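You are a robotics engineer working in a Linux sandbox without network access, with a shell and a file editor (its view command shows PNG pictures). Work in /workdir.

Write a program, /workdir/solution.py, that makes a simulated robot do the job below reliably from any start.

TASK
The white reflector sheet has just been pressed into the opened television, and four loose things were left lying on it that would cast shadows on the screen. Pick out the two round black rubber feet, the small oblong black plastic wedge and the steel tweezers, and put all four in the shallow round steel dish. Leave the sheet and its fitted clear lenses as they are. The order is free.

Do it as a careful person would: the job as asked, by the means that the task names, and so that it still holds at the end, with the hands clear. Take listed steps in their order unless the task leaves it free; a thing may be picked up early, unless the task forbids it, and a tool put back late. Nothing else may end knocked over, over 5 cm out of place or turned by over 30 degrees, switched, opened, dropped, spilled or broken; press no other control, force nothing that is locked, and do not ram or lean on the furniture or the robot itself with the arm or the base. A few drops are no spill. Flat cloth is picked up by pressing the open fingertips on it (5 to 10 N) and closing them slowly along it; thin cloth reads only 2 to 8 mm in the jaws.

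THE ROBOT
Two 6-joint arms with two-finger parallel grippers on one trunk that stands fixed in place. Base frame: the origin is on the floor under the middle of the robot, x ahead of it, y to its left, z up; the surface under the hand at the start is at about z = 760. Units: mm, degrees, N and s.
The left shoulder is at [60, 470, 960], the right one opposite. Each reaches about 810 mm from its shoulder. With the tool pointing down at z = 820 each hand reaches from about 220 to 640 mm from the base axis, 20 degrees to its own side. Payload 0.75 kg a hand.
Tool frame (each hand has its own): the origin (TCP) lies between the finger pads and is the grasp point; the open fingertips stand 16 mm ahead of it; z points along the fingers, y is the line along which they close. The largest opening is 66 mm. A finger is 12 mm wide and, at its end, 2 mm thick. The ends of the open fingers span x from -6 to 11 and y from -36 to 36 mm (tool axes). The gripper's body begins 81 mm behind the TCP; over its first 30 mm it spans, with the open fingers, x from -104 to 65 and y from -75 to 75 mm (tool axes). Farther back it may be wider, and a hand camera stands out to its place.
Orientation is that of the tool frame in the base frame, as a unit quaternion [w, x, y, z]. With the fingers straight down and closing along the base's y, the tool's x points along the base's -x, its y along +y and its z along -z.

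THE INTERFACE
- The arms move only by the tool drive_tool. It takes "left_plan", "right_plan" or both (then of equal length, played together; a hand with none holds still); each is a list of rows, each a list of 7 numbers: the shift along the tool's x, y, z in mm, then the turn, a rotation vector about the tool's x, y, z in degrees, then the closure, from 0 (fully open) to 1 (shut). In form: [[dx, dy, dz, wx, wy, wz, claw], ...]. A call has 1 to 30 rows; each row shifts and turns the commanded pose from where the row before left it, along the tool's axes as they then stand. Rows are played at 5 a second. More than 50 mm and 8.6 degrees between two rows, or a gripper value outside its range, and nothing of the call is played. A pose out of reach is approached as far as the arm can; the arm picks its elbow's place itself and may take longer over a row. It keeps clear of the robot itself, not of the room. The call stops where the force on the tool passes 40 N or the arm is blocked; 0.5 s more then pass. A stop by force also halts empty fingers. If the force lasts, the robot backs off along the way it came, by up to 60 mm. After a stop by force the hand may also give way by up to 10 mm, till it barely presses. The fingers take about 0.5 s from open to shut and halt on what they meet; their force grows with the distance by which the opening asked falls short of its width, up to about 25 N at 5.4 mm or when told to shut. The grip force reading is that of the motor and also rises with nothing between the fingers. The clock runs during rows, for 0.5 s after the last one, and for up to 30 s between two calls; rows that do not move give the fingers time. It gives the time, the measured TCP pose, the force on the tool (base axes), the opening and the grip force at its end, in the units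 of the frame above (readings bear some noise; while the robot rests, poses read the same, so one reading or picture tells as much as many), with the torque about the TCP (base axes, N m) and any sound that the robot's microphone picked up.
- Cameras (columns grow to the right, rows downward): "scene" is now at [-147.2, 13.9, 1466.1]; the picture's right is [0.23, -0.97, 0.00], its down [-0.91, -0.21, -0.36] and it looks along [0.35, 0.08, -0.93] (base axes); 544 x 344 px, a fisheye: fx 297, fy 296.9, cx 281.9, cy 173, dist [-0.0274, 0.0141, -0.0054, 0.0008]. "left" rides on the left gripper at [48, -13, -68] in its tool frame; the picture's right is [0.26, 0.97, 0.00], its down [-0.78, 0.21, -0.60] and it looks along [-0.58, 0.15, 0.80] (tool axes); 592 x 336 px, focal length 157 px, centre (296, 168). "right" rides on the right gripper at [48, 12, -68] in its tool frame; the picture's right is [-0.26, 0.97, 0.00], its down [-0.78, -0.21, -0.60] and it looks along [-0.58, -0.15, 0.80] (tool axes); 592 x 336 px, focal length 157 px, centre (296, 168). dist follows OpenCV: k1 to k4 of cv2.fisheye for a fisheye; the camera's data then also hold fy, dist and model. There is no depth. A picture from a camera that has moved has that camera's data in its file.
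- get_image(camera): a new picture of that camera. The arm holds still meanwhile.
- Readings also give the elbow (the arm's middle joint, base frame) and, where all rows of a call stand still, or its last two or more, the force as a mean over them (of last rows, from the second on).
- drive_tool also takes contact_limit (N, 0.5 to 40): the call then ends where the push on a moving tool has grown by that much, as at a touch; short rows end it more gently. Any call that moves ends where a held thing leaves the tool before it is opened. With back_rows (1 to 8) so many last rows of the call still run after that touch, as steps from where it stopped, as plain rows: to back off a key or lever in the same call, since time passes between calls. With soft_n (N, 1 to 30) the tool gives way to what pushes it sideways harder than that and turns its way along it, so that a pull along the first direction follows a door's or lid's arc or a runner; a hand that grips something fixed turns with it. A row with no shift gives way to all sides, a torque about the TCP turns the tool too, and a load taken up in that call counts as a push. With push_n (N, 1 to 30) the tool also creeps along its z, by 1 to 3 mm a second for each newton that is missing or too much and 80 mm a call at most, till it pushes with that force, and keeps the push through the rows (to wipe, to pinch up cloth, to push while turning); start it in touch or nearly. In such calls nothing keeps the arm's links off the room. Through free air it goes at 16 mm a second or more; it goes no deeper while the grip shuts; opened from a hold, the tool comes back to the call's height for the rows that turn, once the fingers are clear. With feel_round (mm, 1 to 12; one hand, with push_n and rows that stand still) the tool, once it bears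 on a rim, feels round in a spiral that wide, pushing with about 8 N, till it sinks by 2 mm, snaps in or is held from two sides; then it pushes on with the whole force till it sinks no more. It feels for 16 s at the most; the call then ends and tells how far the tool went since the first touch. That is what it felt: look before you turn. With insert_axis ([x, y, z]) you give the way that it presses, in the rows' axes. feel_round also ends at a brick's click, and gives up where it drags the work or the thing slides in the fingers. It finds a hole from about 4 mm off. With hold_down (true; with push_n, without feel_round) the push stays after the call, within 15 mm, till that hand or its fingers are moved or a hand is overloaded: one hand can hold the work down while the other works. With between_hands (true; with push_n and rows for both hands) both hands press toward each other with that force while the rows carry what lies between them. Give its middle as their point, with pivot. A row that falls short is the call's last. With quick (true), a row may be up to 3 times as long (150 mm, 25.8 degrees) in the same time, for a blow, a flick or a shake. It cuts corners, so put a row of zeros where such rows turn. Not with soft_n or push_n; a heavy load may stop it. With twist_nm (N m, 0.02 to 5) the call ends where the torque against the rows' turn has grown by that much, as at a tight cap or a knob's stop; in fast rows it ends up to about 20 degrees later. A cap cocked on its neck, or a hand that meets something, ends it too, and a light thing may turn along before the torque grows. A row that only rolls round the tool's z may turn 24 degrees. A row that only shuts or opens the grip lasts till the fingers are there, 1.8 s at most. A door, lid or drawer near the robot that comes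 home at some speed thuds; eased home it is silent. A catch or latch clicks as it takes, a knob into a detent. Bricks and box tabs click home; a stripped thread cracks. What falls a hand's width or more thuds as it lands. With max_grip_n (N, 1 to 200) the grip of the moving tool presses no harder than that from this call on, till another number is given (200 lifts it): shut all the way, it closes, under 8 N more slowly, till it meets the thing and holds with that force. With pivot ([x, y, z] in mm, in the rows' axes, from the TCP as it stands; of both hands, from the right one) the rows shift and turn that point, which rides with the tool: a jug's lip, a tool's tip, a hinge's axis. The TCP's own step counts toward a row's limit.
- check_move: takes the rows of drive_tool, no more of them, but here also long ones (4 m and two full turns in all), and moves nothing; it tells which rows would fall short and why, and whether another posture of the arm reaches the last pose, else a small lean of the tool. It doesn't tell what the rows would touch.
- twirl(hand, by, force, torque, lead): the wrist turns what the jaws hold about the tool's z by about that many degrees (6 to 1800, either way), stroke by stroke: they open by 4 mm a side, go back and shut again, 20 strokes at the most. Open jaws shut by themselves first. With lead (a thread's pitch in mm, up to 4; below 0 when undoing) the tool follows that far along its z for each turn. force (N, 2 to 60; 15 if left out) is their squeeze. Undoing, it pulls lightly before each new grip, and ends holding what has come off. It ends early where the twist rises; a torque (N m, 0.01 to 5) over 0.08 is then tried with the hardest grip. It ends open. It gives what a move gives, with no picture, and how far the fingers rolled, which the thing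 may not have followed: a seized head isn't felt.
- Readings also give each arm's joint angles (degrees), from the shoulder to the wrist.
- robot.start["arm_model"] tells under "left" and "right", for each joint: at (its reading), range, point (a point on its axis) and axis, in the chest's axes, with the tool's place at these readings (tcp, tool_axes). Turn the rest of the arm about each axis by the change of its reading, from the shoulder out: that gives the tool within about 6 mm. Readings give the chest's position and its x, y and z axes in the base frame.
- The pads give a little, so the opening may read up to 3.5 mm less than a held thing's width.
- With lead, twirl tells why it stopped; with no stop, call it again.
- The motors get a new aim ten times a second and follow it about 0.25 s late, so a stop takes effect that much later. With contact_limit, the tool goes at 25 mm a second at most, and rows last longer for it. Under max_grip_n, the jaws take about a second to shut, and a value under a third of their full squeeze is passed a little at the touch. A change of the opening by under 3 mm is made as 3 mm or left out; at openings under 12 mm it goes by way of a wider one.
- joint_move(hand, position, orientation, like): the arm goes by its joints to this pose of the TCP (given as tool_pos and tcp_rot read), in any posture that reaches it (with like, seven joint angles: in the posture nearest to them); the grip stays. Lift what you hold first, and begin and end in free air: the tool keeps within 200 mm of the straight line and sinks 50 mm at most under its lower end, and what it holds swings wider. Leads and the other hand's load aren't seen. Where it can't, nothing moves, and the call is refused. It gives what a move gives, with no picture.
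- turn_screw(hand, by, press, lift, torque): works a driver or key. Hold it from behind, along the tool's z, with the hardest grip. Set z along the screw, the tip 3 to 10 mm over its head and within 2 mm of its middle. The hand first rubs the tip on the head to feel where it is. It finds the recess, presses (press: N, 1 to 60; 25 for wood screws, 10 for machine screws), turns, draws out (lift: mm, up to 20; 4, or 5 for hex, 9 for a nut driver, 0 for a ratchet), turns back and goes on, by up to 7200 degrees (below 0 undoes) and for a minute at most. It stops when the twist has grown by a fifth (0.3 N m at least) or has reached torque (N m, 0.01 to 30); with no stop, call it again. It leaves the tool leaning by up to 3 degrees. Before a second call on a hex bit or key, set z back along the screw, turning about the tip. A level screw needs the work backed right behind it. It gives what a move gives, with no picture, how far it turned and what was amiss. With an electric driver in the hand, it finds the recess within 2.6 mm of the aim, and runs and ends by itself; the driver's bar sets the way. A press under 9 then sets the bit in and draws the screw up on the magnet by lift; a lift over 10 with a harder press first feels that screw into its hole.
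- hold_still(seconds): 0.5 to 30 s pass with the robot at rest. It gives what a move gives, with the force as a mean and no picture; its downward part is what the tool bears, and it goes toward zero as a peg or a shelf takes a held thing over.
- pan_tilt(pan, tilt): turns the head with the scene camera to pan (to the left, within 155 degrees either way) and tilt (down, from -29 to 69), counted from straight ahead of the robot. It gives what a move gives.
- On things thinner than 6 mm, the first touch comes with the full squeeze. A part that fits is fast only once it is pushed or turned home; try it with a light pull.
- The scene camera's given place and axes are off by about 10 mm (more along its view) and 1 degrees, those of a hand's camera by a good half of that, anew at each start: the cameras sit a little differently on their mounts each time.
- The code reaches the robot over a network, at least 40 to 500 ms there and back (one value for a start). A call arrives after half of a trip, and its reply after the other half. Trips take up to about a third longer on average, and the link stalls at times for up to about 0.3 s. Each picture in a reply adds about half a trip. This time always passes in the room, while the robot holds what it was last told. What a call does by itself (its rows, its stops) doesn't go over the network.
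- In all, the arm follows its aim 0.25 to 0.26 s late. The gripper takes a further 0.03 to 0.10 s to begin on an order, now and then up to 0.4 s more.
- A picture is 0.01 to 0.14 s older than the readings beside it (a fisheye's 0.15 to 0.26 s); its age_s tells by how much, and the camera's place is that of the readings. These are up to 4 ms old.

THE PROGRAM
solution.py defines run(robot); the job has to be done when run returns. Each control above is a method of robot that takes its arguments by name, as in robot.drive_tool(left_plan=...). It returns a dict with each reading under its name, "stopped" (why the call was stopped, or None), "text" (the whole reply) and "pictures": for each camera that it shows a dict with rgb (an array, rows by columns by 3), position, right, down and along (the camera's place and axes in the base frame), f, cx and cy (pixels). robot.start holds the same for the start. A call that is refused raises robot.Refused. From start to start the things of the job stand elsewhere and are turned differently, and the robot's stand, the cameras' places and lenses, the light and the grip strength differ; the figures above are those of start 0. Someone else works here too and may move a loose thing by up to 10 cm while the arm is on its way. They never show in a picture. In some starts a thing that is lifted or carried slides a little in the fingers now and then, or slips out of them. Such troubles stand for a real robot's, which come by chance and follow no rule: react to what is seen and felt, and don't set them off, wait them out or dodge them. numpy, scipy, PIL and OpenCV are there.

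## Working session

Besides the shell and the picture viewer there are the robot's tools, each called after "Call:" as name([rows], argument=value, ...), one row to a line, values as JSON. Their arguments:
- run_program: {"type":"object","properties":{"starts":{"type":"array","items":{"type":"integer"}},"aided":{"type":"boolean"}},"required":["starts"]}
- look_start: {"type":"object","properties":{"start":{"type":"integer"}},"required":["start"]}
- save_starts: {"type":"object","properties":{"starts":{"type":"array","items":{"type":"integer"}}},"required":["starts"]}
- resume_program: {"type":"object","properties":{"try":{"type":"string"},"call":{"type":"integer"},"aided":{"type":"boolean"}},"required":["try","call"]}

Start 0 reads:
time: 0.0
left_tool_pos: [325.1, 140.2, 990.1]
left_tcp_rot: [-0.004, 0.001, 1.0, 0.004]
left_force: [0.7, -0.8, -0.8]
left_ft_torque: [-0.02, -0.03, 0.02]
left_finger_gap: 65.9
left_finger_force: 0.0
left_joint angles: [51.2, 13.7, 0.0, 85.4, 0.1, 81.6, 51.0]
left_elbow: [141.1, 369.1, 1237.1]
right_tool_pos: [372.4, -190.4, 1008.7]
right_tcp_rot: [-0.004, -0.001, 1.0, -0.004]
right_force: [0.1, -0.9, -0.3]
right_ft_torque: [0.05, -0.06, -0.02]
right_finger_gap: 65.9
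right_finger_force: 0.2
right_joint angles: [41.9, 12.6, 0.0, 83.4, 0.0, 84.7, 41.7]
right_elbow: [151.9, -388.0, 1240.0]
chest position: [0.0, 0.1, 960.0]
chest axes: [[1.0, -0.0002, 0.0], [0.0002, 1.0, 0.0], [0.0, 0.0, 1.0]]
head pan, tilt: [13.0, 68.8]
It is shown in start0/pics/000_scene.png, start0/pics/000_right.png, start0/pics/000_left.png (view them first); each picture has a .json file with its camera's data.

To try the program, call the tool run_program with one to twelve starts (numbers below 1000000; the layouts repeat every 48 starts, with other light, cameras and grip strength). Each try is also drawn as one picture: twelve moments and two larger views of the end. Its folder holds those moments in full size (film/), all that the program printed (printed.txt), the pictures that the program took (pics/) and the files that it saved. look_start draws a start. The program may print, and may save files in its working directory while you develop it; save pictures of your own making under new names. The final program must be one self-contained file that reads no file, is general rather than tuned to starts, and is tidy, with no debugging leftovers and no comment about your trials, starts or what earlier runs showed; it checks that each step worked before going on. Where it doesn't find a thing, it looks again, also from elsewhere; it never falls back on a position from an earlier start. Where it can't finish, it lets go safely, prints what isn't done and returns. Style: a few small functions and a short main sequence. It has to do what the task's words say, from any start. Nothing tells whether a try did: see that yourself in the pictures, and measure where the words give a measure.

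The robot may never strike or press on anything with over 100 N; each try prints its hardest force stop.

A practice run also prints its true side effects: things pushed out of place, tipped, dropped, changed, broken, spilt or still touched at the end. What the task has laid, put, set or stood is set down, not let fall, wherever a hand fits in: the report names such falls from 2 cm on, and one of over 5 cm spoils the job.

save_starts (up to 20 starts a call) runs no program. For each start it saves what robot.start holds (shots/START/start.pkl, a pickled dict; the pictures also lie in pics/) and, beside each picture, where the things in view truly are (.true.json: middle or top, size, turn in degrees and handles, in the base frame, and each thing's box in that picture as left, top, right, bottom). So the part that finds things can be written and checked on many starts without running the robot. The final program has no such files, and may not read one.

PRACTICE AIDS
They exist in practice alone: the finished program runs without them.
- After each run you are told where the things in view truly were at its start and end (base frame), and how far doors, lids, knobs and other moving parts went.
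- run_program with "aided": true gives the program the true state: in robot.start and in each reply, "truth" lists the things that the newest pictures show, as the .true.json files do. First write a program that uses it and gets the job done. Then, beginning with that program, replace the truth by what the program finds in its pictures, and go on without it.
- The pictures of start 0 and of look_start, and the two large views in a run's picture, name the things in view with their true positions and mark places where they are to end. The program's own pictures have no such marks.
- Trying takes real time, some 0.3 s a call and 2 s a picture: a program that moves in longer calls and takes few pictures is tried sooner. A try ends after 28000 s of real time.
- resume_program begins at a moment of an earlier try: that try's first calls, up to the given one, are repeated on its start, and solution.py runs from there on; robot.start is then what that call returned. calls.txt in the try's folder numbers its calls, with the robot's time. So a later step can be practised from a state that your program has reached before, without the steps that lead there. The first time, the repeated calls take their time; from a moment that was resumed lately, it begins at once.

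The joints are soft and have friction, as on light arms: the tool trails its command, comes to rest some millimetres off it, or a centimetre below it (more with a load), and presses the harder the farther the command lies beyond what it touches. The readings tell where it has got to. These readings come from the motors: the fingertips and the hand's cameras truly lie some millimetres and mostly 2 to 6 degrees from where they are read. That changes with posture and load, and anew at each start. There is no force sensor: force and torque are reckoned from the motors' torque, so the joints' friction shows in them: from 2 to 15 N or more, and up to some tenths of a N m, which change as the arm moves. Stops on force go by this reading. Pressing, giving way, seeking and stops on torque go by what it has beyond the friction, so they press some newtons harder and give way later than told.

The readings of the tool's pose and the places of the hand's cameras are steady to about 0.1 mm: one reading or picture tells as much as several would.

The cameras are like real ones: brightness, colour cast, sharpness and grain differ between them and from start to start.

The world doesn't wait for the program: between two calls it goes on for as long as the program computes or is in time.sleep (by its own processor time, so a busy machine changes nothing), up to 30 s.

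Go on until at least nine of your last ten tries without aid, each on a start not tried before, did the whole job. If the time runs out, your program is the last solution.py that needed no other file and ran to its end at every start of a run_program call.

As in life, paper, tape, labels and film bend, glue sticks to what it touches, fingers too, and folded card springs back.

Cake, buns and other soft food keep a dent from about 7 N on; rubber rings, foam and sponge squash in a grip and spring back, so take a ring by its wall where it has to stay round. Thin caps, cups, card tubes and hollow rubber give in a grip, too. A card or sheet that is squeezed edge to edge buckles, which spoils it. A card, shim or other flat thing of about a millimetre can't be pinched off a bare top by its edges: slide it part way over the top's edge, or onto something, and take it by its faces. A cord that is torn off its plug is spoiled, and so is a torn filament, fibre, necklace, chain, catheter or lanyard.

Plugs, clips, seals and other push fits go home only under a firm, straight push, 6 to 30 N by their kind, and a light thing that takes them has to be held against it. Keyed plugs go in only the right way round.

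```bash
cd /workdir && ls -laR . | head -50 && for f in start0/pics/*.json; do echo $f; cat $f; echo; done; nproc; python3 -c "import cv2, scipy, numpy, sys; print(cv2.__version__, scipy.__version__, numpy.__version__, sys.version)"
```

```text
.:
total 16
drwxr-xr-x  4 agent agent 4096 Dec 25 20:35 .
drwxr-xr-x 22 root  root  4096 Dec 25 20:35 ..
drwxr-xr-x  2 agent agent 4096 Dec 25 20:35 pics
drwxr-xr-x  3 agent agent 4096 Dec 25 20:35 start0

./pics:
total 8
drwxr-xr-x 2 agent agent 4096 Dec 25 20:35 .
drwxr-xr-x 4 agent agent 4096 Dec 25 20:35 ..

./start0:
total 12
drwxr-xr-x 3 agent agent 4096 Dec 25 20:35 .
drwxr-xr-x 4 agent agent 4096 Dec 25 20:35 ..
drwxr-xr-x 2 agent agent 4096 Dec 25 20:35 pics

./start0/pics:
total 812
drwxr-xr-x 2 agent agent   4096 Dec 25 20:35 .
drwxr-xr-x 3 agent agent   4096 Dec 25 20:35 ..
-rw-r--r-- 1 agent agent    194 Jan  1  1970 000_left.json
-rw-r--r-- 1 agent agent 251273 Jan  1  1970 000_left.png
-rw-r--r-- 1 agent agent    198 Jan  1  1970 000_right.json
-rw-r--r-- 1 agent agent 293799 Jan  1  1970 000_right.png
-rw-r--r-- 1 agent agent    271 Jan  1  1970 000_scene.json
-rw-r--r-- 1 agent agent 261379 Jan  1  1970 000_scene.png
start0/pics/000_left.json
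{"position": [277.8, 126.6, 1059.1], "right": [-0.254, 0.9672, 0.0104], "down": [0.7811, 0.1989, 0.592], "along": [0.5704, 0.1585, -0.8059], "f": 157.1, "cx": 296.0, "cy": 168.0, "age_s": 0.038}
start0/pics/000_right.json
{"position": [326.5, -176.5, 1076.8], "right": [0.2535, 0.9672, -0.0103], "down": [0.7813, -0.1985, 0.5919], "along": [0.5704, -0.1581, -0.806], "f": 157.1, "cx": 296.0, "cy": 168.0, "age_s": 0.019}
start0/pics/000_scene.json
{"position": [-147.2, 13.9, 1466.1], "right": [0.225, -0.9743, 0.0], "down": [-0.9081, -0.2097, -0.3624], "along": [0.3531, 0.0815, -0.932], "f": 297.0, "cx": 281.9, "cy": 173.0, "fy": 296.9, "dist": [-0.0274, 0.0141, -0.0054, 0.0008], "model": "fisheye", "age_s": 0.211}
2
4.12.0 1.16.1 2.3.5 3.13.15 (main, Aug  5 2026, 12:25:43) [GCC 15.3.0]
```

View /workdir/start0/pics/000_scene.png

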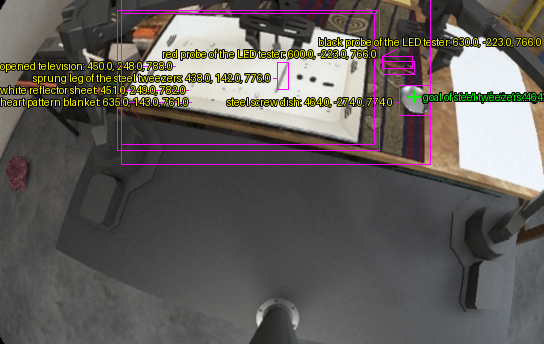

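View /workdir/start0/pics/000_right.png

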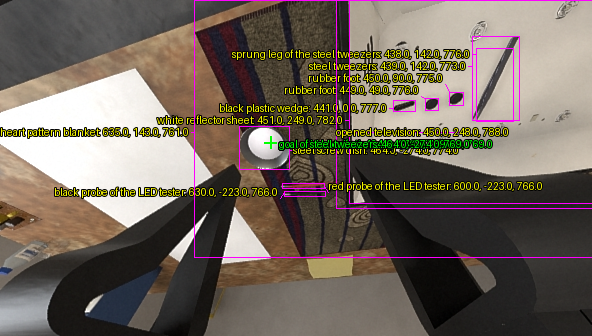

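View /workdir/start0/pics/000_left.png

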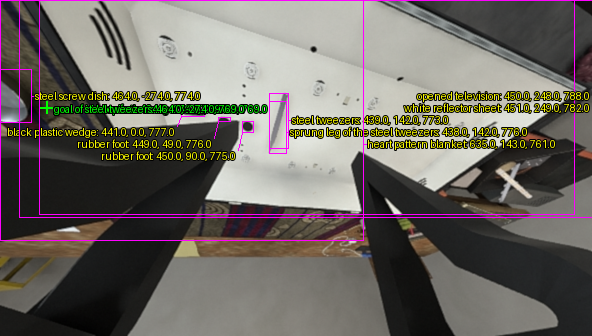

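Call:
save_starts(starts=[0,1,2,3,4,5,6,7,8,9,10,11,12,13,14,15,16,17,18,19])

```text
shots/0: start.pkl, pics/000_scene.true.json, pics/000_right.true.json, pics/000_left.true.json
shots/1: start.pkl, pics/000_scene.true.json, pics/000_right.true.json, pics/000_left.true.json
shots/2: start.pkl, pics/000_scene.true.json, pics/000_right.true.json, pics/000_left.true.json
shots/3: start.pkl, pics/000_scene.true.json, pics/000_right.true.json, pics/000_left.true.json
shots/4: start.pkl, pics/000_scene.true.json, pics/000_right.true.json, pics/000_left.true.json
shots/5: start.pkl, pics/000_scene.true.json, pics/000_right.true.json, pics/000_left.true.json
shots/6: start.pkl, pics/000_scene.true.json, pics/000_right.true.json, pics/000_left.true.json
shots/7: start.pkl, pics/000_scene.true.json, pics/000_right.true.json, pics/000_left.true.json
shots/8: start.pkl, pics/000_scene.true.json, pics/000_right.true.json, pics/000_left.true.json
shots/9: start.pkl, pics/000_scene.true.json, pics/000_right.true.json, pics/000_left.true.json
shots/10: start.pkl, pics/000_scene.true.json, pics/000_right.true.json, pics/000_left.true.json
shots/11: start.pkl, pics/000_scene.true.json, pics/000_right.true.json, pics/000_left.true.json
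shots/12: start.pkl, pics/000_scene.true.json, pics/000_right.true.json, pics/000_left.true.json
shots/13: start.pkl, pics/000_scene.true.json, pics/000_right.true.json, pics/000_left.true.json
shots/14: start.pkl, pics/000_scene.true.json, pics/000_right.true.json, pics/000_left.true.json
shots/15: start.pkl, pics/000_scene.true.json, pics/000_right.true.json, pics/000_left.true.json
shots/16: start.pkl, pics/000_scene.true.json, pics/000_right.true.json, pics/000_left.true.json
shots/17: start.pkl, pics/000_scene.true.json, pics/000_right.true.json, pics/000_left.true.json
shots/18: start.pkl, pics/000_scene.true.json, pics/000_right.true.json, pics/000_left.true.json
shots/19: start.pkl, pics/000_scene.true.json, pics/000_right.true.json, pics/000_left.true.json
```

```bash
cd /workdir && ls shots/0/pics; cat shots/0/pics/000_right.true.json; echo; cat shots/0/pics/000_scene.true.json; echo; python3 -c "
import pickle
s=pickle.load(open('shots/0/start.pkl','rb'))
for k,v in s.items():
    if k=='pictures':
        for c,p in v.items(): print(c,{a:(b if a!='rgb' else b.shape) for a,b in p.items()})
    else: print(k,repr(v))
"
```

```text
000_left.json
000_left.png
000_left.true.json
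000_right.json
000_right.png
000_right.true.json
000_scene.json
000_scene.png
000_scene.true.json
{"time_s": 0.0, "things": [{"name": "black plastic wedge", "centre": [441.0, 0.0, 777.0], "size": [34.0, 10.0, 8.0], "yaw": -83.0, "tilt": 1, "foot_top_z": [772.0, 781.0], "box": [393, 100, 415, 111]}, {"name": "steel screw dish", "centre": [464.0, -274.0, 774.0], "size": [104.0, 101.0, 23.0], "yaw": 51.0, "tilt": 0, "foot_top_z": [762.0, 786.0], "box": [239, 126, 289, 169]}, {"name": "rubber foot", "centre": [449.0, 49.0, 776.0], "size": [20.0, 20.0, 7.0], "yaw": -91.0, "tilt": 1, "foot_top_z": [772.0, 780.0], "box": [425, 98, 438, 110]}, {"name": "rubber foot", "centre": [450.0, 90.0, 775.0], "size": [20.0, 20.0, 7.0], "yaw": -89.0, "tilt": 1, "foot_top_z": [771.0, 779.0], "box": [449, 92, 463, 105]}, {"name": "steel tweezers", "centre": [439.0, 142.0, 773.0], "size": [125.0, 10.0, 2.0], "yaw": -4.0, "tilt": 0, "foot_top_z": [772.0, 774.0], "box": [472, 36, 519, 120]}, {"name": "sprung leg of the steel tweezers", "centre": [438.0, 142.0, 776.0], "moves": "turns", "axis": [-0.07, -1.0, 0.0], "pivot": [390.0, 145.0, 773.0], "now": 3.4, "shut_open": [0.0, 4.0], "box": [476, 48, 513, 121]}, {"name": "white reflector sheet", "centre": [451.0, 249.0, 782.0], "corners": [[650.0, -100.0, 809.0], [650.0, 600.0, 809.0], [253.0, 600.0, 809.0], [253.0, -100.0, 809.0]], "top_z": 813.0, "own_corners": [[251.0, 598.0, 809.0], [251.0, -98.0, 809.0], [652.0, -98.0, 808.0], [652.0, 598.0, 808.0]], "lies_open": 1.0, "box": [349, 0, 592, 203]}, {"name": "opened television", "centre": [450.0, 248.0, 788.0], "size": [728.0, 421.0, 51.0], "yaw": -90.0, "tilt": 0, "foot_top_z": [762.0, 814.0], "box": [336, 0, 592, 208]}, {"name": "red probe of the LED tester", "centre": [600.0, -223.0, 766.0], "size":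 [115.0, 10.0, 9.0], "yaw": -98.0, "tilt": 0, "foot_top_z": [761.0, 771.0], "box": [282, 183, 324, 188]}, {"name": "black probe of the LED tester", "centre": [630.0, -223.0, 766.0], "size": [115.0, 10.0, 9.0], "yaw": -98.0, "tilt": 0, "foot_top_z": [761.0, 771.0], "box": [284, 191, 325, 196]}, {"name": "heart pattern blanket", "centre": [635.0, 143.0, 761.0], "corners": [[1010.0, -315.0, 761.0], [1010.0, 482.0, 761.0], [260.0, 633.0, 761.0], [260.0, -315.0, 761.0]], "top_z": 761.0, "own_corners": [[260.0, 633.0, 761.0], [260.0, -315.0, 761.0], [1010.0, -315.0, 761.0], [1010.0, 482.0, 761.0]], "lies_open": 1.0, "box": [194, 0, 592, 257]}]}
{"time_s": 0.0, "things": [{"name": "black plastic wedge", "centre": [441.0, 0.0, 777.0], "size": [34.0, 10.0, 8.0], "yaw": -83.0, "tilt": 1, "foot_top_z": [772.0, 781.0]}, {"name": "steel screw dish", "centre": [464.0, -274.0, 774.0], "size": [104.0, 101.0, 23.0], "yaw": 51.0, "tilt": 0, "foot_top_z": [762.0, 786.0], "box": [399, 85, 430, 115]}, {"name": "rubber foot", "centre": [449.0, 49.0, 776.0], "size": [20.0, 20.0, 7.0], "yaw": -91.0, "tilt": 1, "foot_top_z": [772.0, 780.0]}, {"name": "rubber foot", "centre": [450.0, 90.0, 775.0], "size": [20.0, 20.0, 7.0], "yaw": -89.0, "tilt": 1, "foot_top_z": [771.0, 779.0]}, {"name": "steel tweezers", "centre": [439.0, 142.0, 773.0], "size": [125.0, 10.0, 2.0], "yaw": -4.0, "tilt": 0, "foot_top_z": [772.0, 774.0]}, {"name": "sprung leg of the steel tweezers", "centre": [438.0, 142.0, 776.0], "moves": "turns", "axis": [-0.07, -1.0, 0.0], "pivot": [390.0, 145.0, 773.0], "now": 3.4, "shut_open": [0.0, 4.0], "box": [277, 62, 288, 89]}, {"name": "white reflector sheet", "centre": [451.0, 249.0, 782.0], "corners": [[650.0, -100.0, 809.0], [650.0, 600.0, 809.0], [253.0, 600.0, 809.0], [253.0, -100.0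, 809.0]], "top_z": 813.0, "own_corners": [[251.0, 598.0, 809.0], [251.0, -98.0, 809.0], [652.0, -98.0, 808.0], [652.0, 598.0, 808.0]], "lies_open": 1.0, "box": [121, 13, 374, 144]}, {"name": "opened television", "centre": [450.0, 248.0, 788.0], "size": [728.0, 421.0, 51.0], "yaw": -90.0, "tilt": 0, "foot_top_z": [762.0, 814.0], "box": [117, 10, 379, 150]}, {"name": "red probe of the LED tester", "centre": [600.0, -223.0, 766.0], "size": [115.0, 10.0, 9.0], "yaw": -98.0, "tilt": 0, "foot_top_z": [761.0, 771.0], "box": [383, 61, 414, 74]}, {"name": "black probe of the LED tester", "centre": [630.0, -223.0, 766.0], "size": [115.0, 10.0, 9.0], "yaw": -98.0, "tilt": 0, "foot_top_z": [761.0, 771.0], "box": [382, 56, 412, 68]}, {"name": "heart pattern blanket", "centre": [635.0, 143.0, 761.0], "corners": [[1010.0, -315.0, 761.0], [1010.0, 482.0, 761.0], [260.0, 633.0, 761.0], [260.0, -315.0, 761.0]], "top_z": 761.0, "own_corners": [[260.0, 633.0, 761.0], [260.0, -315.0, 761.0], [1010.0, -315.0, 761.0], [1010.0, 482.0, 761.0]], "lies_open": 1.0, "box": [121, -4, 430, 164]}]}
stopped None
text 'time: 0.0\nleft_tool_pos: [325.1, 140.2, 990.1]\nleft_tcp_rot: [-0.004, 0.001, 1.0, 0.004]\nleft_force: [0.7, -0.8, -0.8]\nleft_ft_torque: [-0.02, -0.03, 0.02]\nleft_finger_gap: 65.9\nleft_finger_force: 0.0\nleft_joint angles: [51.2, 13.7, 0.0, 85.4, 0.1, 81.6, 51.0]\nleft_elbow: [141.1, 369.1, 1237.1]\nright_tool_pos: [372.4, -190.4, 1008.7]\nright_tcp_rot: [-0.004, -0.001, 1.0, -0.004]\nright_force: [0.1, -0.9, -0.3]\nright_ft_torque: [0.05, -0.06, -0.02]\nright_finger_gap: 65.9\nright_finger_force: 0.2\nright_joint angles: [41.9, 12.6, 0.0, 83.4, 0.0, 84.7, 41.7]\nright_elbow: [151.9, -388.0, 1240.0]\nchest position: [0.0, 0.1, 960.0]\nchest axes: [[1.0, -0.0002, 0.0], [0.0002, 1.0, 0.0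], [0.0, 0.0, 1.0]]\nhead pan, tilt: [13.0, 68.8]'
time 0.0
left_tool_pos [325.1, 140.2, 990.1]
left_tcp_rot [-0.004, 0.001, 1.0, 0.004]
left_force [0.7, -0.8, -0.8]
left_ft_torque [-0.02, -0.03, 0.02]
left_finger_gap 65.9
left_finger_force 0.0
left_joint angles [51.2, 13.7, 0.0, 85.4, 0.1, 81.6, 51.0]
left_elbow [141.1, 369.1, 1237.1]
right_tool_pos [372.4, -190.4, 1008.7]
right_tcp_rot [-0.004, -0.001, 1.0, -0.004]
right_force [0.1, -0.9, -0.3]
right_ft_torque [0.05, -0.06, -0.02]
right_finger_gap 65.9
right_finger_force 0.2
right_joint angles [41.9, 12.6, 0.0, 83.4, 0.0, 84.7, 41.7]
right_elbow [151.9, -388.0, 1240.0]
chest position [0.0, 0.1, 960.0]
chest axes [[1.0, -0.0002, 0.0], [0.0002, 1.0, 0.0], [0.0, 0.0, 1.0]]
head pan, tilt [13.0, 68.8]
scene {'position': array([-147.2,   13.9, 1466.1]), 'right': array([ 0.225 , -0.9743,  0.    ]), 'down': array([-0.9081, -0.2097, -0.3624]), 'along': array([ 0.3531,  0.0815, -0.932 ]), 'f': 297.0, 'cx': 281.9, 'cy': 173.0, 'fy': 296.9, 'dist': array([-0.0274,  0.0141, -0.0054,  0.0008]), 'model': 'fisheye', 'age_s': 0.211, 'rgb': (344, 544, 3)}
right {'position': array([ 326.5, -176.5, 1076.8]), 'right': array([ 0.2535,  0.9672, -0.0103]), 'down': array([ 0.7813, -0.1985,  0.5919]), 'along': array([ 0.5704, -0.1581, -0.806 ]), 'f': 157.1, 'cx': 296.0, 'cy': 168.0, 'age_s': 0.019, 'rgb': (336, 592, 3)}
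left {'position': array([ 277.8,  126.6, 1059.1]), 'right': array([-0.254 ,  0.9672,  0.0104]), 'down': array([0.7811, 0.1989, 0.592 ]), 'along': array([ 0.5704,  0.1585, -0.8059]), 'f': 157.1, 'cx': 296.0, 'cy': 168.0, 'age_s': 0.038, 'rgb': (336, 592, 3)}
arm_model {'left': {'at': [51.16, 13.73, 0.0, 85.36, 0.1, 81.6, 50.99], 'range': [[-175.0, 175.0], [-104.0, 70.0], [0.0, 0.0], [2.0, 178.0], [-175.0, 175.0], [-105.0, 126.0], [-175.0, 175.0]], 'point': [[60.0, 470.0, -48.0], [60.0, 470.0, 0.0], [60.0, 470.0, 0.0], [141.0, 369.5, 277.3], [264.8, 215.7, 245.7], [326.7, 138.7, 229.9], [325.8, 139.6, 125.1]], 'axis': [[0.0, 0.0, -1.0], [0.7789, 0.6272, 0.0], [0.0, 0.0, 0.0], [0.7789, 0.6272, 0.0], [-0.6193, 0.7691, 0.1581], [0.7787, 0.6274, -0.0017], [0.0089, -0.0084, 0.9999]], 'slides': [False, False, False, False, False, False, False], 'tcp': [325.0, 140.4, 30.1], 'tool_axes': [[-1.0, 0.0019, 0.0082], [0.002, 1.0, 0.0084], [-0.0082, 0.0084, -0.9999]]}, 'right': {'at': [41.87, 12.59, 0.0, 83.44, -0.02, 84.69, 41.71], 'range': [[-175.0, 175.0], [-104.0, 70.0], [0.0, 0.0], [2.0, 178.0], [-175.0, 175.0], [-105.0, 126.0], [-175.0, 175.0]], 'point': [[60.0, -470.0, -48.1], [60.0, -470.0, 0.0], [60.0, -470.0, 0.0], [152.0, -387.6, 279.8], [300.1, -254.8, 258.8], [374.1, -188.4, 248.3], [373.1, -189.3, 143.6]], 'axis': [[0.0, 0.0, 1.0], [-0.6675, 0.7446, 0.0], [0.0, 0.0, 0.0], [-0.6675, 0.7446, 0.0], [0.7405, 0.6638, -0.105], [-0.6675, 0.7446, -0.0004], [-0.0091, -0.0087, -0.9999]], 'slides': [False, False, False, False, False, False, False], 'tcp': [372.4, -190.2, 48.6], 'tool_axes': [[-1.0, -0.0021, 0.0083], [-0.0022, 1.0, -0.0087], [-0.0083, -0.0087, -0.9999]]}}
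```

Call:
save_starts(starts=[20,21,22,23])

```text
shots/20: start.pkl, pics/000_scene.true.json, pics/000_right.true.json, pics/000_left.true.json
shots/21: start.pkl, pics/000_scene.true.json, pics/000_right.true.json, pics/000_left.true.json
shots/22: start.pkl, pics/000_scene.true.json, pics/000_right.true.json, pics/000_left.true.json
shots/23: start.pkl, pics/000_scene.true.json, pics/000_right.true.json, pics/000_left.true.json
```

```bash
cd /workdir && mkdir -p dev && cat > dev/layouts.py <<'E'
import json,pickle,glob,numpy as np,cv2
for s in range(24):
    T={}
    for c in ['scene','left','right']:
        for t in json.load(open(f'shots/{s}/pics/000_{c}.true.json'))['things']:
            T[(t['name'],tuple(t['centre']))]=t
    st=pickle.load(open(f'shots/{s}/start.pkl','rb'))
    print('==',s,st['left_tool_pos'],st['right_tool_pos'],st['head pan, tilt'],st['chest position'],st['chest axes'][0])
    for (n,c),t in sorted(T.items()):
        if 'probe' in n or 'blanket' in n: continue
        print('   ',n,c,t.get('size'),t.get('yaw'),t.get('tilt'),t.get('foot_top_z'), t.get('pivot',''))
E
python3 dev/layouts.py
python3 - <<'E'
import pickle,numpy as np,cv2
for k in range(2):
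    ims=[pickle.load(open(f'/workdir/shots/{s}/start.pkl','rb'))['pictures']['scene']['rgb'] for s in range(12*k,12*k+12)]
    g=np.vstack([np.hstack(ims[i*3:i*3+3]) for i in range(4)])
    cv2.imwrite(f'/workdir/dev/scene_{k}.png',g[...,::-1])
    ims=[pickle.load(open(f'/workdir/shots/{s}/start.pkl','rb'))['pictures']['right']['rgb'] for s in range(12*k,12*k+12)]
    g=np.vstack([np.hstack(ims[i*3:i*3+3]) for i in range(4)])
    cv2.imwrite(f'/workdir/dev/right_{k}.png',g[...,::-1])
E
```

```text
== 0 [325.1, 140.2, 990.1] [372.4, -190.4, 1008.7] [13.0, 68.8] [0.0, 0.1, 960.0] [1.0, -0.0002, 0.0]
    black plastic wedge (441.0, 0.0, 777.0) [34.0, 10.0, 8.0] -83.0 1 [772.0, 781.0] 
    opened television (450.0, 248.0, 788.0) [728.0, 421.0, 51.0] -90.0 0 [762.0, 814.0] 
    rubber foot (449.0, 49.0, 776.0) [20.0, 20.0, 7.0] -91.0 1 [772.0, 780.0] 
    rubber foot (450.0, 90.0, 775.0) [20.0, 20.0, 7.0] -89.0 1 [771.0, 779.0] 
    sprung leg of the steel tweezers (438.0, 142.0, 776.0) None None None None [390.0, 145.0, 773.0]
    steel screw dish (464.0, -274.0, 774.0) [104.0, 101.0, 23.0] 51.0 0 [762.0, 786.0] 
    steel tweezers (439.0, 142.0, 773.0) [125.0, 10.0, 2.0] -4.0 0 [772.0, 774.0] 
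    white reflector sheet (451.0, 249.0, 782.0) None None None None 
== 1 [332.4, 121.8, 1009.8] [350.0, -229.4, 1034.2] [-31.6, 64.0] [-0.1, -0.1, 960.2] [1.0, -0.0002, 0.0]
    black plastic wedge (441.0, -50.0, 776.0) [34.0, 10.0, 8.0] -82.0 1 [772.0, 781.0] 
    opened television (450.0, 198.0, 788.0) [728.0, 421.0, 51.0] -90.0 0 [762.0, 814.0] 
    rubber foot (450.0, -1.0, 776.0) [20.0, 20.0, 7.0] -90.0 1 [772.0, 780.0] 
    rubber foot (450.0, 40.0, 775.0) [20.0, 20.0, 7.0] -89.0 1 [771.0, 779.0] 
    sprung leg of the steel tweezers (438.0, 92.0, 776.0) None None None None [390.0, 95.0, 773.0]
    steel screw dish (431.0, -352.0, 774.0) [104.0, 101.0, 23.0] -123.0 0 [762.0, 786.0] 
    steel tweezers (439.0, 92.0, 773.0) [125.0, 10.0, 2.0] -4.0 0 [772.0, 774.0] 
    white reflector sheet (451.0, 199.0, 782.0) None None None None 
== 2 [271.2, 103.6, 1063.1] [442.1, -267.3, 990.6] [-3.6, 53.7] [0.1, -0.2, 960.0] [1.0, 0.0, 0.0]
    black plastic wedge (442.0, -50.0, 777.0) [34.0, 10.0, 8.0] -82.0 1 [772.0, 781.0] 
    opened television (450.0, 198.0, 788.0) [728.0, 421.0, 51.0] -90.0 0 [762.0, 814.0] 
    rubber foot (450.0, 0.0, 776.0) [20.0, 20.0, 7.0] -90.0 1 [772.0, 780.0] 
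    rubber foot (450.0, 40.0, 775.0) [20.0, 20.0, 7.0] -88.0 1 [771.0, 779.0] 
    sprung leg of the steel tweezers (438.0, 92.0, 776.0) None None None None [390.0, 95.0, 773.0]
    steel screw dish (366.0, -301.0, 774.0) [104.0, 101.0, 23.0] -99.0 0 [762.0, 786.0] 
    steel tweezers (439.0, 92.0, 773.0) [125.0, 10.0, 2.0] -4.0 0 [772.0, 774.0] 
    white reflector sheet (451.0, 199.0, 782.0) None None None None 
== 3 [269.3, 108.6, 1078.9] [370.9, -193.4, 1030.2] [-4.3, 47.6] [0.1, -0.1, 960.1] [1.0, 0.0, 0.0]
    black plastic wedge (441.0, -50.0, 777.0) [34.0, 10.0, 8.0] -83.0 1 [772.0, 781.0] 
    opened television (450.0, 198.0, 788.0) [728.0, 421.0, 51.0] -90.0 0 [762.0, 814.0] 
    rubber foot (450.0, 0.0, 776.0) [20.0, 20.0, 7.0] -90.0 1 [772.0, 780.0] 
    rubber foot (450.0, 40.0, 775.0) [20.0, 20.0, 7.0] -87.0 1 [771.0, 779.0] 
    sprung leg of the steel tweezers (438.0, 92.0, 776.0) None None None None [390.0, 95.0, 773.0]
    steel screw dish (439.0, -335.0, 774.0) [104.0, 101.0, 23.0] 61.0 0 [762.0, 786.0] 
    steel tweezers (439.0, 92.0, 773.0) [125.0, 10.0, 2.0] -4.0 0 [772.0, 774.0] 
    white reflector sheet (451.0, 199.0, 782.0) None None None None 
== 4 [368.1, 198.1, 1043.0] [337.9, -105.6, 1000.7] [18.9, 54.7] [0.1, 0.1, 960.1] [1.0, -0.0002, 0.0]
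    black plastic wedge (442.0, 0.0, 776.0) [34.0, 10.0, 8.0] -81.0 1 [772.0, 781.0] 
    opened television (450.0, 248.0, 788.0) [728.0, 421.0, 51.0] -90.0 0 [762.0, 814.0] 
    rubber foot (450.0, 50.0, 776.0) [20.0, 20.0, 7.0] -89.0 1 [772.0, 780.0] 
    rubber foot (450.0, 90.0, 775.0) [20.0, 20.0, 7.0] -89.0 1 [771.0, 779.0] 
    sprung leg of the steel tweezers (438.0, 142.0, 776.0) None None None None [390.0, 145.0, 773.0]
    steel screw dish (386.0, -211.0, 774.0) [104.0, 101.0, 23.0] 116.0 0 [762.0, 786.0] 
    steel tweezers (439.0, 142.0, 773.0) [125.0, 10.0, 2.0] -4.0 0 [772.0, 774.0] 
    white reflector sheet (451.0, 249.0, 782.0) None None None None 
== 5 [344.0, 83.4, 968.7] [319.5, -153.3, 1020.9] [-28.5, 68.8] [-0.2, -0.2, 960.1] [1.0, -0.0002, 0.0]
    black plastic wedge (441.0, -50.0, 776.0) [34.0, 10.0, 8.0] -84.0 1 [772.0, 781.0] 
    opened television (450.0, 198.0, 788.0) [728.0, 421.0, 51.0] -90.0 0 [762.0, 814.0] 
    rubber foot (450.0, 40.0, 775.0) [20.0, 20.0, 7.0] -89.0 1 [771.0, 779.0] 
    sprung leg of the steel tweezers (438.0, 92.0, 776.0) None None None None [390.0, 95.0, 773.0]
    steel screw dish (390.0, -222.0, 774.0) [104.0, 101.0, 23.0] -4.0 0 [762.0, 786.0] 
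    steel tweezers (439.0, 92.0, 773.0) [125.0, 10.0, 2.0] -4.0 0 [772.0, 774.0] 
    white reflector sheet (451.0, 199.0, 782.0) None None None None 
== 6 [366.8, 200.8, 1043.1] [328.2, -131.4, 1029.9] [13.0, 42.9] [-0.1, 0.1, 960.1] [1.0, -0.0002, 0.0]
    black plastic wedge (441.0, 0.0, 777.0) [34.0, 10.0, 8.0] -82.0 1 [772.0, 781.0] 
    opened television (450.0, 248.0, 788.0) [728.0, 421.0, 51.0] -90.0 0 [762.0, 814.0] 
    rubber foot (450.0, 50.0, 776.0) [20.0, 20.0, 7.0] -90.0 1 [772.0, 780.0] 
    rubber foot (450.0, 90.0, 775.0) [20.0, 20.0, 7.0] -87.0 1 [771.0, 779.0] 
    sprung leg of the steel tweezers (438.0, 142.0, 776.0) None None None None [390.0, 145.0, 773.0]
    steel screw dish (404.0, -219.0, 774.0) [104.0, 101.0, 23.0] 34.0 0 [762.0, 786.0] 
    steel tweezers (439.0, 142.0, 773.0) [125.0, 10.0, 2.0] -4.0 0 [772.0, 774.0] 
    white reflector sheet (451.0, 249.0, 782.0) None None None None 
== 7 [410.2, 295.8, 1005.0] [284.0, -59.8, 1061.9] [-2.7, 66.5] [-0.1, 0.1, 959.9] [1.0, 0.0, 0.0]
    black plastic wedge (391.0, 50.0, 777.0) [34.0, 10.0, 8.0] -83.0 1 [772.0, 781.0] 
    black stand foot of the television (664.0, 429.0, 768.0) [131.0, 45.0, 12.0] -164.0 0 [762.0, 774.0] 
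    opened television (400.0, 299.0, 788.0) [728.0, 421.0, 51.0] -90.0 0 [762.0, 814.0] 
    rubber foot (400.0, 100.0, 776.0) [20.0, 20.0, 7.0] -90.0 1 [772.0, 780.0] 
    rubber foot (400.0, 140.0, 775.0) [20.0, 20.0, 7.0] -89.0 1 [771.0, 779.0] 
    sprung leg of the steel tweezers (388.0, 192.0, 776.0) None None None None [340.0, 195.0, 773.0]
    steel screw dish (352.0, -250.0, 774.0) [104.0, 101.0, 23.0] -1.0 0 [762.0, 786.0] 
    steel tweezers (389.0, 192.0, 773.0) [125.0, 10.0, 2.0] -4.0 0 [772.0, 774.0] 
    white reflector sheet (401.0, 299.0, 782.0) None None None None 
== 8 [397.3, 227.7, 1032.0] [338.2, -104.4, 1010.5] [12.7, 51.9] [0.0, 0.0, 960.1] [1.0, -0.0002, 0.0]
    black plastic wedge (441.0, 50.0, 777.0) [34.0, 10.0, 8.0] -83.0 1 [772.0, 781.0] 
    opened television (450.0, 298.0, 788.0) [728.0, 421.0, 51.0] -90.0 0 [762.0, 814.0] 
    rubber foot (450.0, 100.0, 776.0) [20.0, 20.0, 7.0] -91.0 1 [772.0, 780.0] 
    rubber foot (450.0, 140.0, 775.0) [20.0, 20.0, 7.0] -88.0 1 [771.0, 779.0] 
    sprung leg of the steel tweezers (438.0, 192.0, 776.0) None None None None [390.0, 195.0, 773.0]
    steel screw dish (448.0, -141.0, 774.0) [104.0, 101.0, 23.0] 73.0 0 [762.0, 786.0] 
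    steel tweezers (439.0, 192.0, 773.0) [125.0, 10.0, 2.0] -4.0 0 [772.0, 774.0] 
    white reflector sheet (451.0, 299.0, 782.0) None None None None 
== 9 [321.9, 147.4, 1018.5] [266.7, -113.3, 1081.6] [14.7, 50.1] [-0.1, 0.1, 960.1] [1.0, -0.0002, 0.0]
    black plastic wedge (491.0, 0.0, 777.0) [34.0, 10.0, 8.0] -83.0 1 [772.0, 781.0] 
    opened television (500.0, 248.0, 788.0) [728.0, 421.0, 51.0] -90.0 0 [762.0, 814.0] 
    rubber foot (500.0, 50.0, 776.0) [20.0, 20.0, 7.0] -91.0 1 [772.0, 780.0] 
    rubber foot (500.0, 90.0, 775.0) [20.0, 20.0, 7.0] -87.0 1 [771.0, 779.0] 
    sprung leg of the steel tweezers (488.0, 142.0, 776.0) None None None None [440.0, 145.0, 773.0]
    steel screw dish (542.0, -270.0, 774.0) [104.0, 101.0, 23.0] 153.0 0 [762.0, 786.0] 
    white reflector sheet (501.0, 249.0, 782.0) None None None None 
== 10 [365.9, 202.7, 1030.7] [368.7, -197.4, 1016.4] [19.4, 68.8] [0.0, 0.0, 960.1] [1.0, -0.0002, 0.0]
    black plastic wedge (441.0, 0.0, 777.0) [34.0, 10.0, 8.0] -82.0 1 [772.0, 781.0] 
    opened television (450.0, 248.0, 788.0) [728.0, 421.0, 51.0] -90.0 0 [762.0, 814.0] 
    rubber foot (450.0, 49.0, 776.0) [20.0, 20.0, 7.0] -89.0 1 [772.0, 780.0] 
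    rubber foot (450.0, 90.0, 775.0) [20.0, 20.0, 7.0] -87.0 1 [771.0, 779.0] 
    sprung leg of the steel tweezers (438.0, 142.0, 776.0) None None None None [390.0, 145.0, 773.0]
    steel screw dish (403.0, -276.0, 774.0) [104.0, 101.0, 23.0] 98.0 0 [762.0, 786.0] 
    steel tweezers (439.0, 142.0, 773.0) [125.0, 10.0, 2.0] -4.0 0 [772.0, 774.0] 
    white reflector sheet (451.0, 249.0, 782.0) None None None None 
== 11 [390.4, 227.9, 1043.6] [346.3, -72.5, 1024.0] [-23.5, 51.0] [0.1, -0.0, 960.0] [1.0, -0.0002, 0.0]
    black plastic wedge (442.0, 50.0, 777.0) [34.0, 10.0, 8.0] -80.0 1 [772.0, 781.0] 
    opened television (450.0, 298.0, 788.0) [728.0, 421.0, 51.0] -90.0 0 [762.0, 814.0] 
    rubber foot (450.0, 100.0, 776.0) [20.0, 20.0, 7.0] -90.0 1 [772.0, 780.0] 
    rubber foot (450.0, 140.0, 775.0) [20.0, 20.0, 7.0] -89.0 1 [771.0, 779.0] 
    sprung leg of the steel tweezers (438.0, 192.0, 776.0) None None None None [390.0, 195.0, 773.0]
    steel screw dish (497.0, -210.0, 774.0) [104.0, 101.0, 23.0] 9.0 0 [762.0, 786.0] 
    steel tweezers (439.0, 192.0, 773.0) [125.0, 10.0, 2.0] -4.0 0 [772.0, 774.0] 
    white reflector sheet (451.0, 299.0, 782.0) None None None None 
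== 12 [327.8, 134.2, 1017.4] [324.6, -142.6, 1007.6] [-23.5, 44.6] [0.0, -0.1, 959.9] [1.0, 0.0, 0.0]
    black plastic wedge (441.0, -50.0, 777.0) [34.0, 10.0, 8.0] -84.0 1 [772.0, 781.0] 
    opened television (450.0, 198.0, 788.0) [728.0, 421.0, 51.0] -90.0 0 [762.0, 814.0] 
    rubber foot (450.0, 0.0, 776.0) [20.0, 20.0, 7.0] -95.0 1 [772.0, 780.0] 
    sprung leg of the steel tweezers (438.0, 92.0, 776.0) None None None None [390.0, 95.0, 773.0]
    steel screw dish (410.0, -241.0, 774.0) [104.0, 101.0, 23.0] -87.0 0 [762.0, 786.0] 
    steel tweezers (439.0, 92.0, 773.0) [125.0, 10.0, 2.0] -4.0 0 [772.0, 774.0] 
    white reflector sheet (451.0, 199.0, 782.0) None None None None 
== 13 [326.7, 137.1, 1059.0] [320.7, -149.8, 1012.7] [3.5, 59.5] [0.2, -0.1, 960.1] [1.0, -0.0002, 0.0]
    black plastic wedge (441.0, 0.0, 777.0) [34.0, 10.0, 8.0] -83.0 1 [772.0, 781.0] 
    opened television (450.0, 248.0, 788.0) [728.0, 421.0, 51.0] -90.0 0 [762.0, 814.0] 
    rubber foot (450.0, 50.0, 776.0) [20.0, 20.0, 7.0] -90.0 1 [772.0, 780.0] 
    rubber foot (450.0, 90.0, 775.0) [20.0, 20.0, 7.0] -88.0 1 [771.0, 779.0] 
    sprung leg of the steel tweezers (438.0, 142.0, 776.0) None None None None [390.0, 145.0, 773.0]
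    steel screw dish (421.0, -272.0, 774.0) [104.0, 101.0, 23.0] 106.0 0 [762.0, 786.0] 
    steel tweezers (439.0, 142.0, 773.0) [125.0, 10.0, 2.0] -4.0 0 [772.0, 774.0] 
    white reflector sheet (451.0, 249.0, 782.0) None None None None 
== 14 [302.2, 185.6, 1095.8] [278.9, -79.7, 1090.2] [-29.3, 42.4] [-0.0, 0.0, 960.0] [1.0, 0.0, 0.0]
    black plastic wedge (491.0, 50.0, 777.0) [34.0, 10.0, 8.0] -84.0 1 [772.0, 781.0] 
    opened television (500.0, 298.0, 788.0) [728.0, 421.0, 51.0] -90.0 0 [762.0, 814.0] 
    rubber foot (500.0, 140.0, 775.0) [20.0, 20.0, 7.0] -89.0 1 [771.0, 779.0] 
    sprung leg of the steel tweezers (488.0, 192.0, 776.0) None None None None [440.0, 195.0, 773.0]
    steel screw dish (479.0, -139.0, 774.0) [104.0, 101.0, 23.0] -96.0 0 [762.0, 786.0] 
    steel tweezers (489.0, 192.0, 773.0) [125.0, 10.0, 2.0] -4.0 0 [772.0, 774.0] 
    white reflector sheet (501.0, 299.0, 782.0) None None None None 
== 15 [342.7, 89.1, 1007.6] [320.5, -150.9, 1018.1] [9.9, 51.6] [-0.0, 0.1, 959.9] [1.0, -0.0002, 0.0]
    black plastic wedge (441.0, -50.0, 777.0) [34.0, 10.0, 8.0] -83.0 1 [772.0, 781.0] 
    opened television (450.0, 198.0, 788.0) [728.0, 421.0, 51.0] -90.0 0 [762.0, 814.0] 
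    rubber foot (450.0, 0.0, 776.0) [20.0, 20.0, 7.0] -90.0 1 [772.0, 780.0] 
    rubber foot (450.0, 40.0, 775.0) [20.0, 20.0, 7.0] -89.0 1 [771.0, 779.0] 
    sprung leg of the steel tweezers (438.0, 92.0, 776.0) None None None None [390.0, 95.0, 773.0]
    steel screw dish (501.0, -313.0, 774.0) [104.0, 101.0, 23.0] 6.0 0 [762.0, 786.0] 
    steel tweezers (439.0, 92.0, 773.0) [125.0, 10.0, 2.0] -4.0 0 [772.0, 774.0] 
    white reflector sheet (451.0, 199.0, 782.0) None None None None 
== 16 [372.6, 190.0, 1015.1] [331.8, -123.6, 1040.1] [-1.3, 45.7] [0.1, 0.0, 960.0] [1.0, -0.0002, 0.0]
    black plastic wedge (491.0, 0.0, 777.0) [34.0, 10.0, 8.0] -82.0 1 [772.0, 781.0] 
    opened television (500.0, 248.0, 788.0) [728.0, 421.0, 51.0] -90.0 0 [762.0, 814.0] 
    rubber foot (500.0, 50.0, 776.0) [20.0, 20.0, 7.0] -90.0 1 [772.0, 780.0] 
    rubber foot (500.0, 90.0, 775.0) [20.0, 20.0, 7.0] -89.0 1 [771.0, 779.0] 
    sprung leg of the steel tweezers (488.0, 142.0, 776.0) None None None None [440.0, 145.0, 773.0]
    steel screw dish (430.0, -209.0, 774.0) [104.0, 101.0, 23.0] 55.0 0 [762.0, 786.0] 
    steel tweezers (489.0, 142.0, 773.0) [125.0, 10.0, 2.0] -4.0 0 [772.0, 774.0] 
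    white reflector sheet (501.0, 249.0, 782.0) None None None None 
== 17 [340.1, 99.5, 1048.9] [346.1, -235.3, 1085.2] [8.9, 28.3] [0.0, 0.1, 960.0] [1.0, -0.0002, 0.0]
    opened television (500.0, 198.0, 788.0) [728.0, 421.0, 51.0] -90.0 0 [762.0, 814.0] 
    rubber foot (500.0, -1.0, 776.0) [20.0, 20.0, 7.0] -90.0 1 [773.0, 780.0] 
    rubber foot (500.0, 40.0, 775.0) [20.0, 20.0, 7.0] -88.0 1 [771.0, 779.0] 
    sprung leg of the steel tweezers (488.0, 92.0, 776.0) None None None None [440.0, 95.0, 773.0]
    steel screw dish (537.0, -356.0, 774.0) [104.0, 101.0, 23.0] -55.0 0 [762.0, 786.0] 
    steel tweezers (489.0, 92.0, 773.0) [125.0, 10.0, 2.0] -4.0 0 [772.0, 774.0] 
    white reflector sheet (501.0, 199.0, 782.0) None None None None 
== 18 [367.7, 198.1, 1012.7] [316.3, -160.1, 1092.5] [-9.0, 44.4] [-0.0, -0.1, 960.0] [1.0, -0.0002, 0.0]
    black plastic wedge (441.0, 0.0, 777.0) [34.0, 10.0, 8.0] -82.0 1 [772.0, 781.0] 
    opened television (450.0, 248.0, 788.0) [728.0, 421.0, 51.0] -90.0 0 [762.0, 814.0] 
    rubber foot (450.0, 49.0, 776.0) [20.0, 20.0, 7.0] -89.0 1 [772.0, 780.0] 
    rubber foot (450.0, 90.0, 775.0) [20.0, 20.0, 7.0] -87.0 1 [771.0, 779.0] 
    sprung leg of the steel tweezers (438.0, 142.0, 776.0) None None None None [390.0, 145.0, 773.0]
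    steel screw dish (477.0, -286.0, 774.0) [104.0, 101.0, 23.0] -43.0 0 [762.0, 786.0] 
    steel tweezers (439.0, 142.0, 773.0) [125.0, 10.0, 2.0] -4.0 0 [772.0, 774.0] 
    white reflector sheet (451.0, 249.0, 782.0) None None None None 
== 19 [363.6, 253.1, 1002.1] [344.9, -80.9, 1025.9] [-5.8, 31.5] [-0.0, 0.0, 959.9] [1.0, 0.0, 0.0]
    black plastic wedge (491.0, 50.0, 777.0) [34.0, 10.0, 8.0] -83.0 1 [772.0, 781.0] 
    opened television (500.0, 298.0, 788.0) [728.0, 421.0, 51.0] -90.0 0 [762.0, 814.0] 
    sprung leg of the steel tweezers (488.0, 192.0, 776.0) None None None None [440.0, 195.0, 773.0]
    steel screw dish (489.0, -181.0, 774.0) [104.0, 101.0, 23.0] -17.0 0 [762.0, 786.0] 
    steel tweezers (489.0, 192.0, 773.0) [125.0, 10.0, 2.0] -4.0 0 [772.0, 774.0] 
    white reflector sheet (501.0, 299.0, 782.0) None None None None 
== 20 [310.6, 171.0, 1078.6] [270.6, -103.7, 1067.4] [0.4, 23.9] [0.1, -0.0, 960.0] [1.0, 0.0, 0.0]
    opened television (500.0, 298.0, 788.0) [728.0, 421.0, 51.0] -90.0 0 [762.0, 814.0] 
    rubber foot (500.0, 100.0, 776.0) [20.0, 20.0, 7.0] -90.0 1 [772.0, 780.0] 
    rubber foot (500.0, 140.0, 775.0) [20.0, 20.0, 7.0] -87.0 1 [771.0, 779.0] 
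    sprung leg of the steel tweezers (488.0, 192.0, 776.0) None None None None [440.0, 195.0, 773.0]
    steel screw dish (532.0, -175.0, 774.0) [104.0, 101.0, 23.0] -140.0 0 [762.0, 786.0] 
    steel tweezers (489.0, 192.0, 773.0) [125.0, 10.0, 2.0] -4.0 0 [772.0, 774.0] 
    white reflector sheet (501.0, 299.0, 782.0) None None None None 
== 21 [328.9, 130.7, 996.6] [390.2, -149.5, 969.2] [21.0, 68.8] [-0.0, -0.0, 960.0] [1.0, -0.0002, 0.0]
    black plastic wedge (391.0, 0.0, 777.0) [34.0, 10.0, 8.0] -82.0 1 [772.0, 781.0] 
    opened television (400.0, 248.0, 788.0) [728.0, 421.0, 51.0] -90.0 0 [762.0, 814.0] 
    rubber foot (400.0, 50.0, 776.0) [20.0, 20.0, 7.0] -89.0 1 [772.0, 780.0] 
    rubber foot (400.0, 90.0, 775.0) [20.0, 20.0, 7.0] -89.0 1 [771.0, 779.0] 
    sprung leg of the steel tweezers (388.0, 142.0, 776.0) None None None None [340.0, 145.0, 773.0]
    steel screw dish (335.0, -210.0, 774.0) [104.0, 101.0, 23.0] -117.0 0 [762.0, 786.0] 
    steel tweezers (389.0, 142.0, 773.0) [125.0, 10.0, 2.0] -4.0 0 [772.0, 774.0] 
    white reflector sheet (401.0, 249.0, 782.0) None None None None 
== 22 [317.0, 158.4, 1036.8] [341.2, -91.2, 968.1] [-6.4, 68.2] [-0.1, -0.1, 960.0] [1.0, -0.0002, 0.0]
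    black plastic wedge (391.0, 50.0, 777.0) [34.0, 10.0, 8.0] -82.0 1 [772.0, 781.0] 
    opened television (400.0, 298.0, 788.0) [728.0, 421.0, 51.0] -90.0 0 [762.0, 814.0] 
    rubber foot (400.0, 100.0, 776.0) [20.0, 20.0, 7.0] -90.0 1 [772.0, 780.0] 
    rubber foot (400.0, 140.0, 775.0) [20.0, 20.0, 7.0] -87.0 1 [771.0, 779.0] 
    sprung leg of the steel tweezers (388.0, 192.0, 776.0) None None None None [340.0, 195.0, 773.0]
    steel screw dish (348.0, -238.0, 774.0) [104.0, 101.0, 23.0] 0.0 0 [762.0, 786.0] 
    steel tweezers (389.0, 192.0, 773.0) [125.0, 10.0, 2.0] -4.0 0 [772.0, 774.0] 
    white reflector sheet (401.0, 299.0, 782.0) None None None None 
== 23 [374.1, 186.6, 1023.9] [338.9, -102.9, 1018.1] [11.1, 31.5] [0.0, -0.0, 959.9] [1.0, 0.0, 0.0]
    black plastic wedge (441.0, 0.0, 777.0) [34.0, 10.0, 8.0] -82.0 1 [772.0, 781.0] 
    opened television (450.0, 248.0, 788.0) [728.0, 421.0, 51.0] -90.0 0 [762.0, 814.0] 
    rubber foot (450.0, 50.0, 776.0) [20.0, 20.0, 7.0] -90.0 1 [772.0, 780.0] 
    rubber foot (450.0, 90.0, 775.0) [20.0, 20.0, 7.0] -87.0 1 [771.0, 779.0] 
    sprung leg of the steel tweezers (438.0, 142.0, 776.0) None None None None [390.0, 145.0, 773.0]
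    steel screw dish (439.0, -191.0, 774.0) [104.0, 101.0, 23.0] 10.0 0 [762.0, 786.0] 
    steel tweezers (439.0, 142.0, 773.0) [125.0, 10.0, 2.0] -4.0 0 [772.0, 774.0] 
    white reflector sheet (451.0, 249.0, 782.0) None None None None 
```

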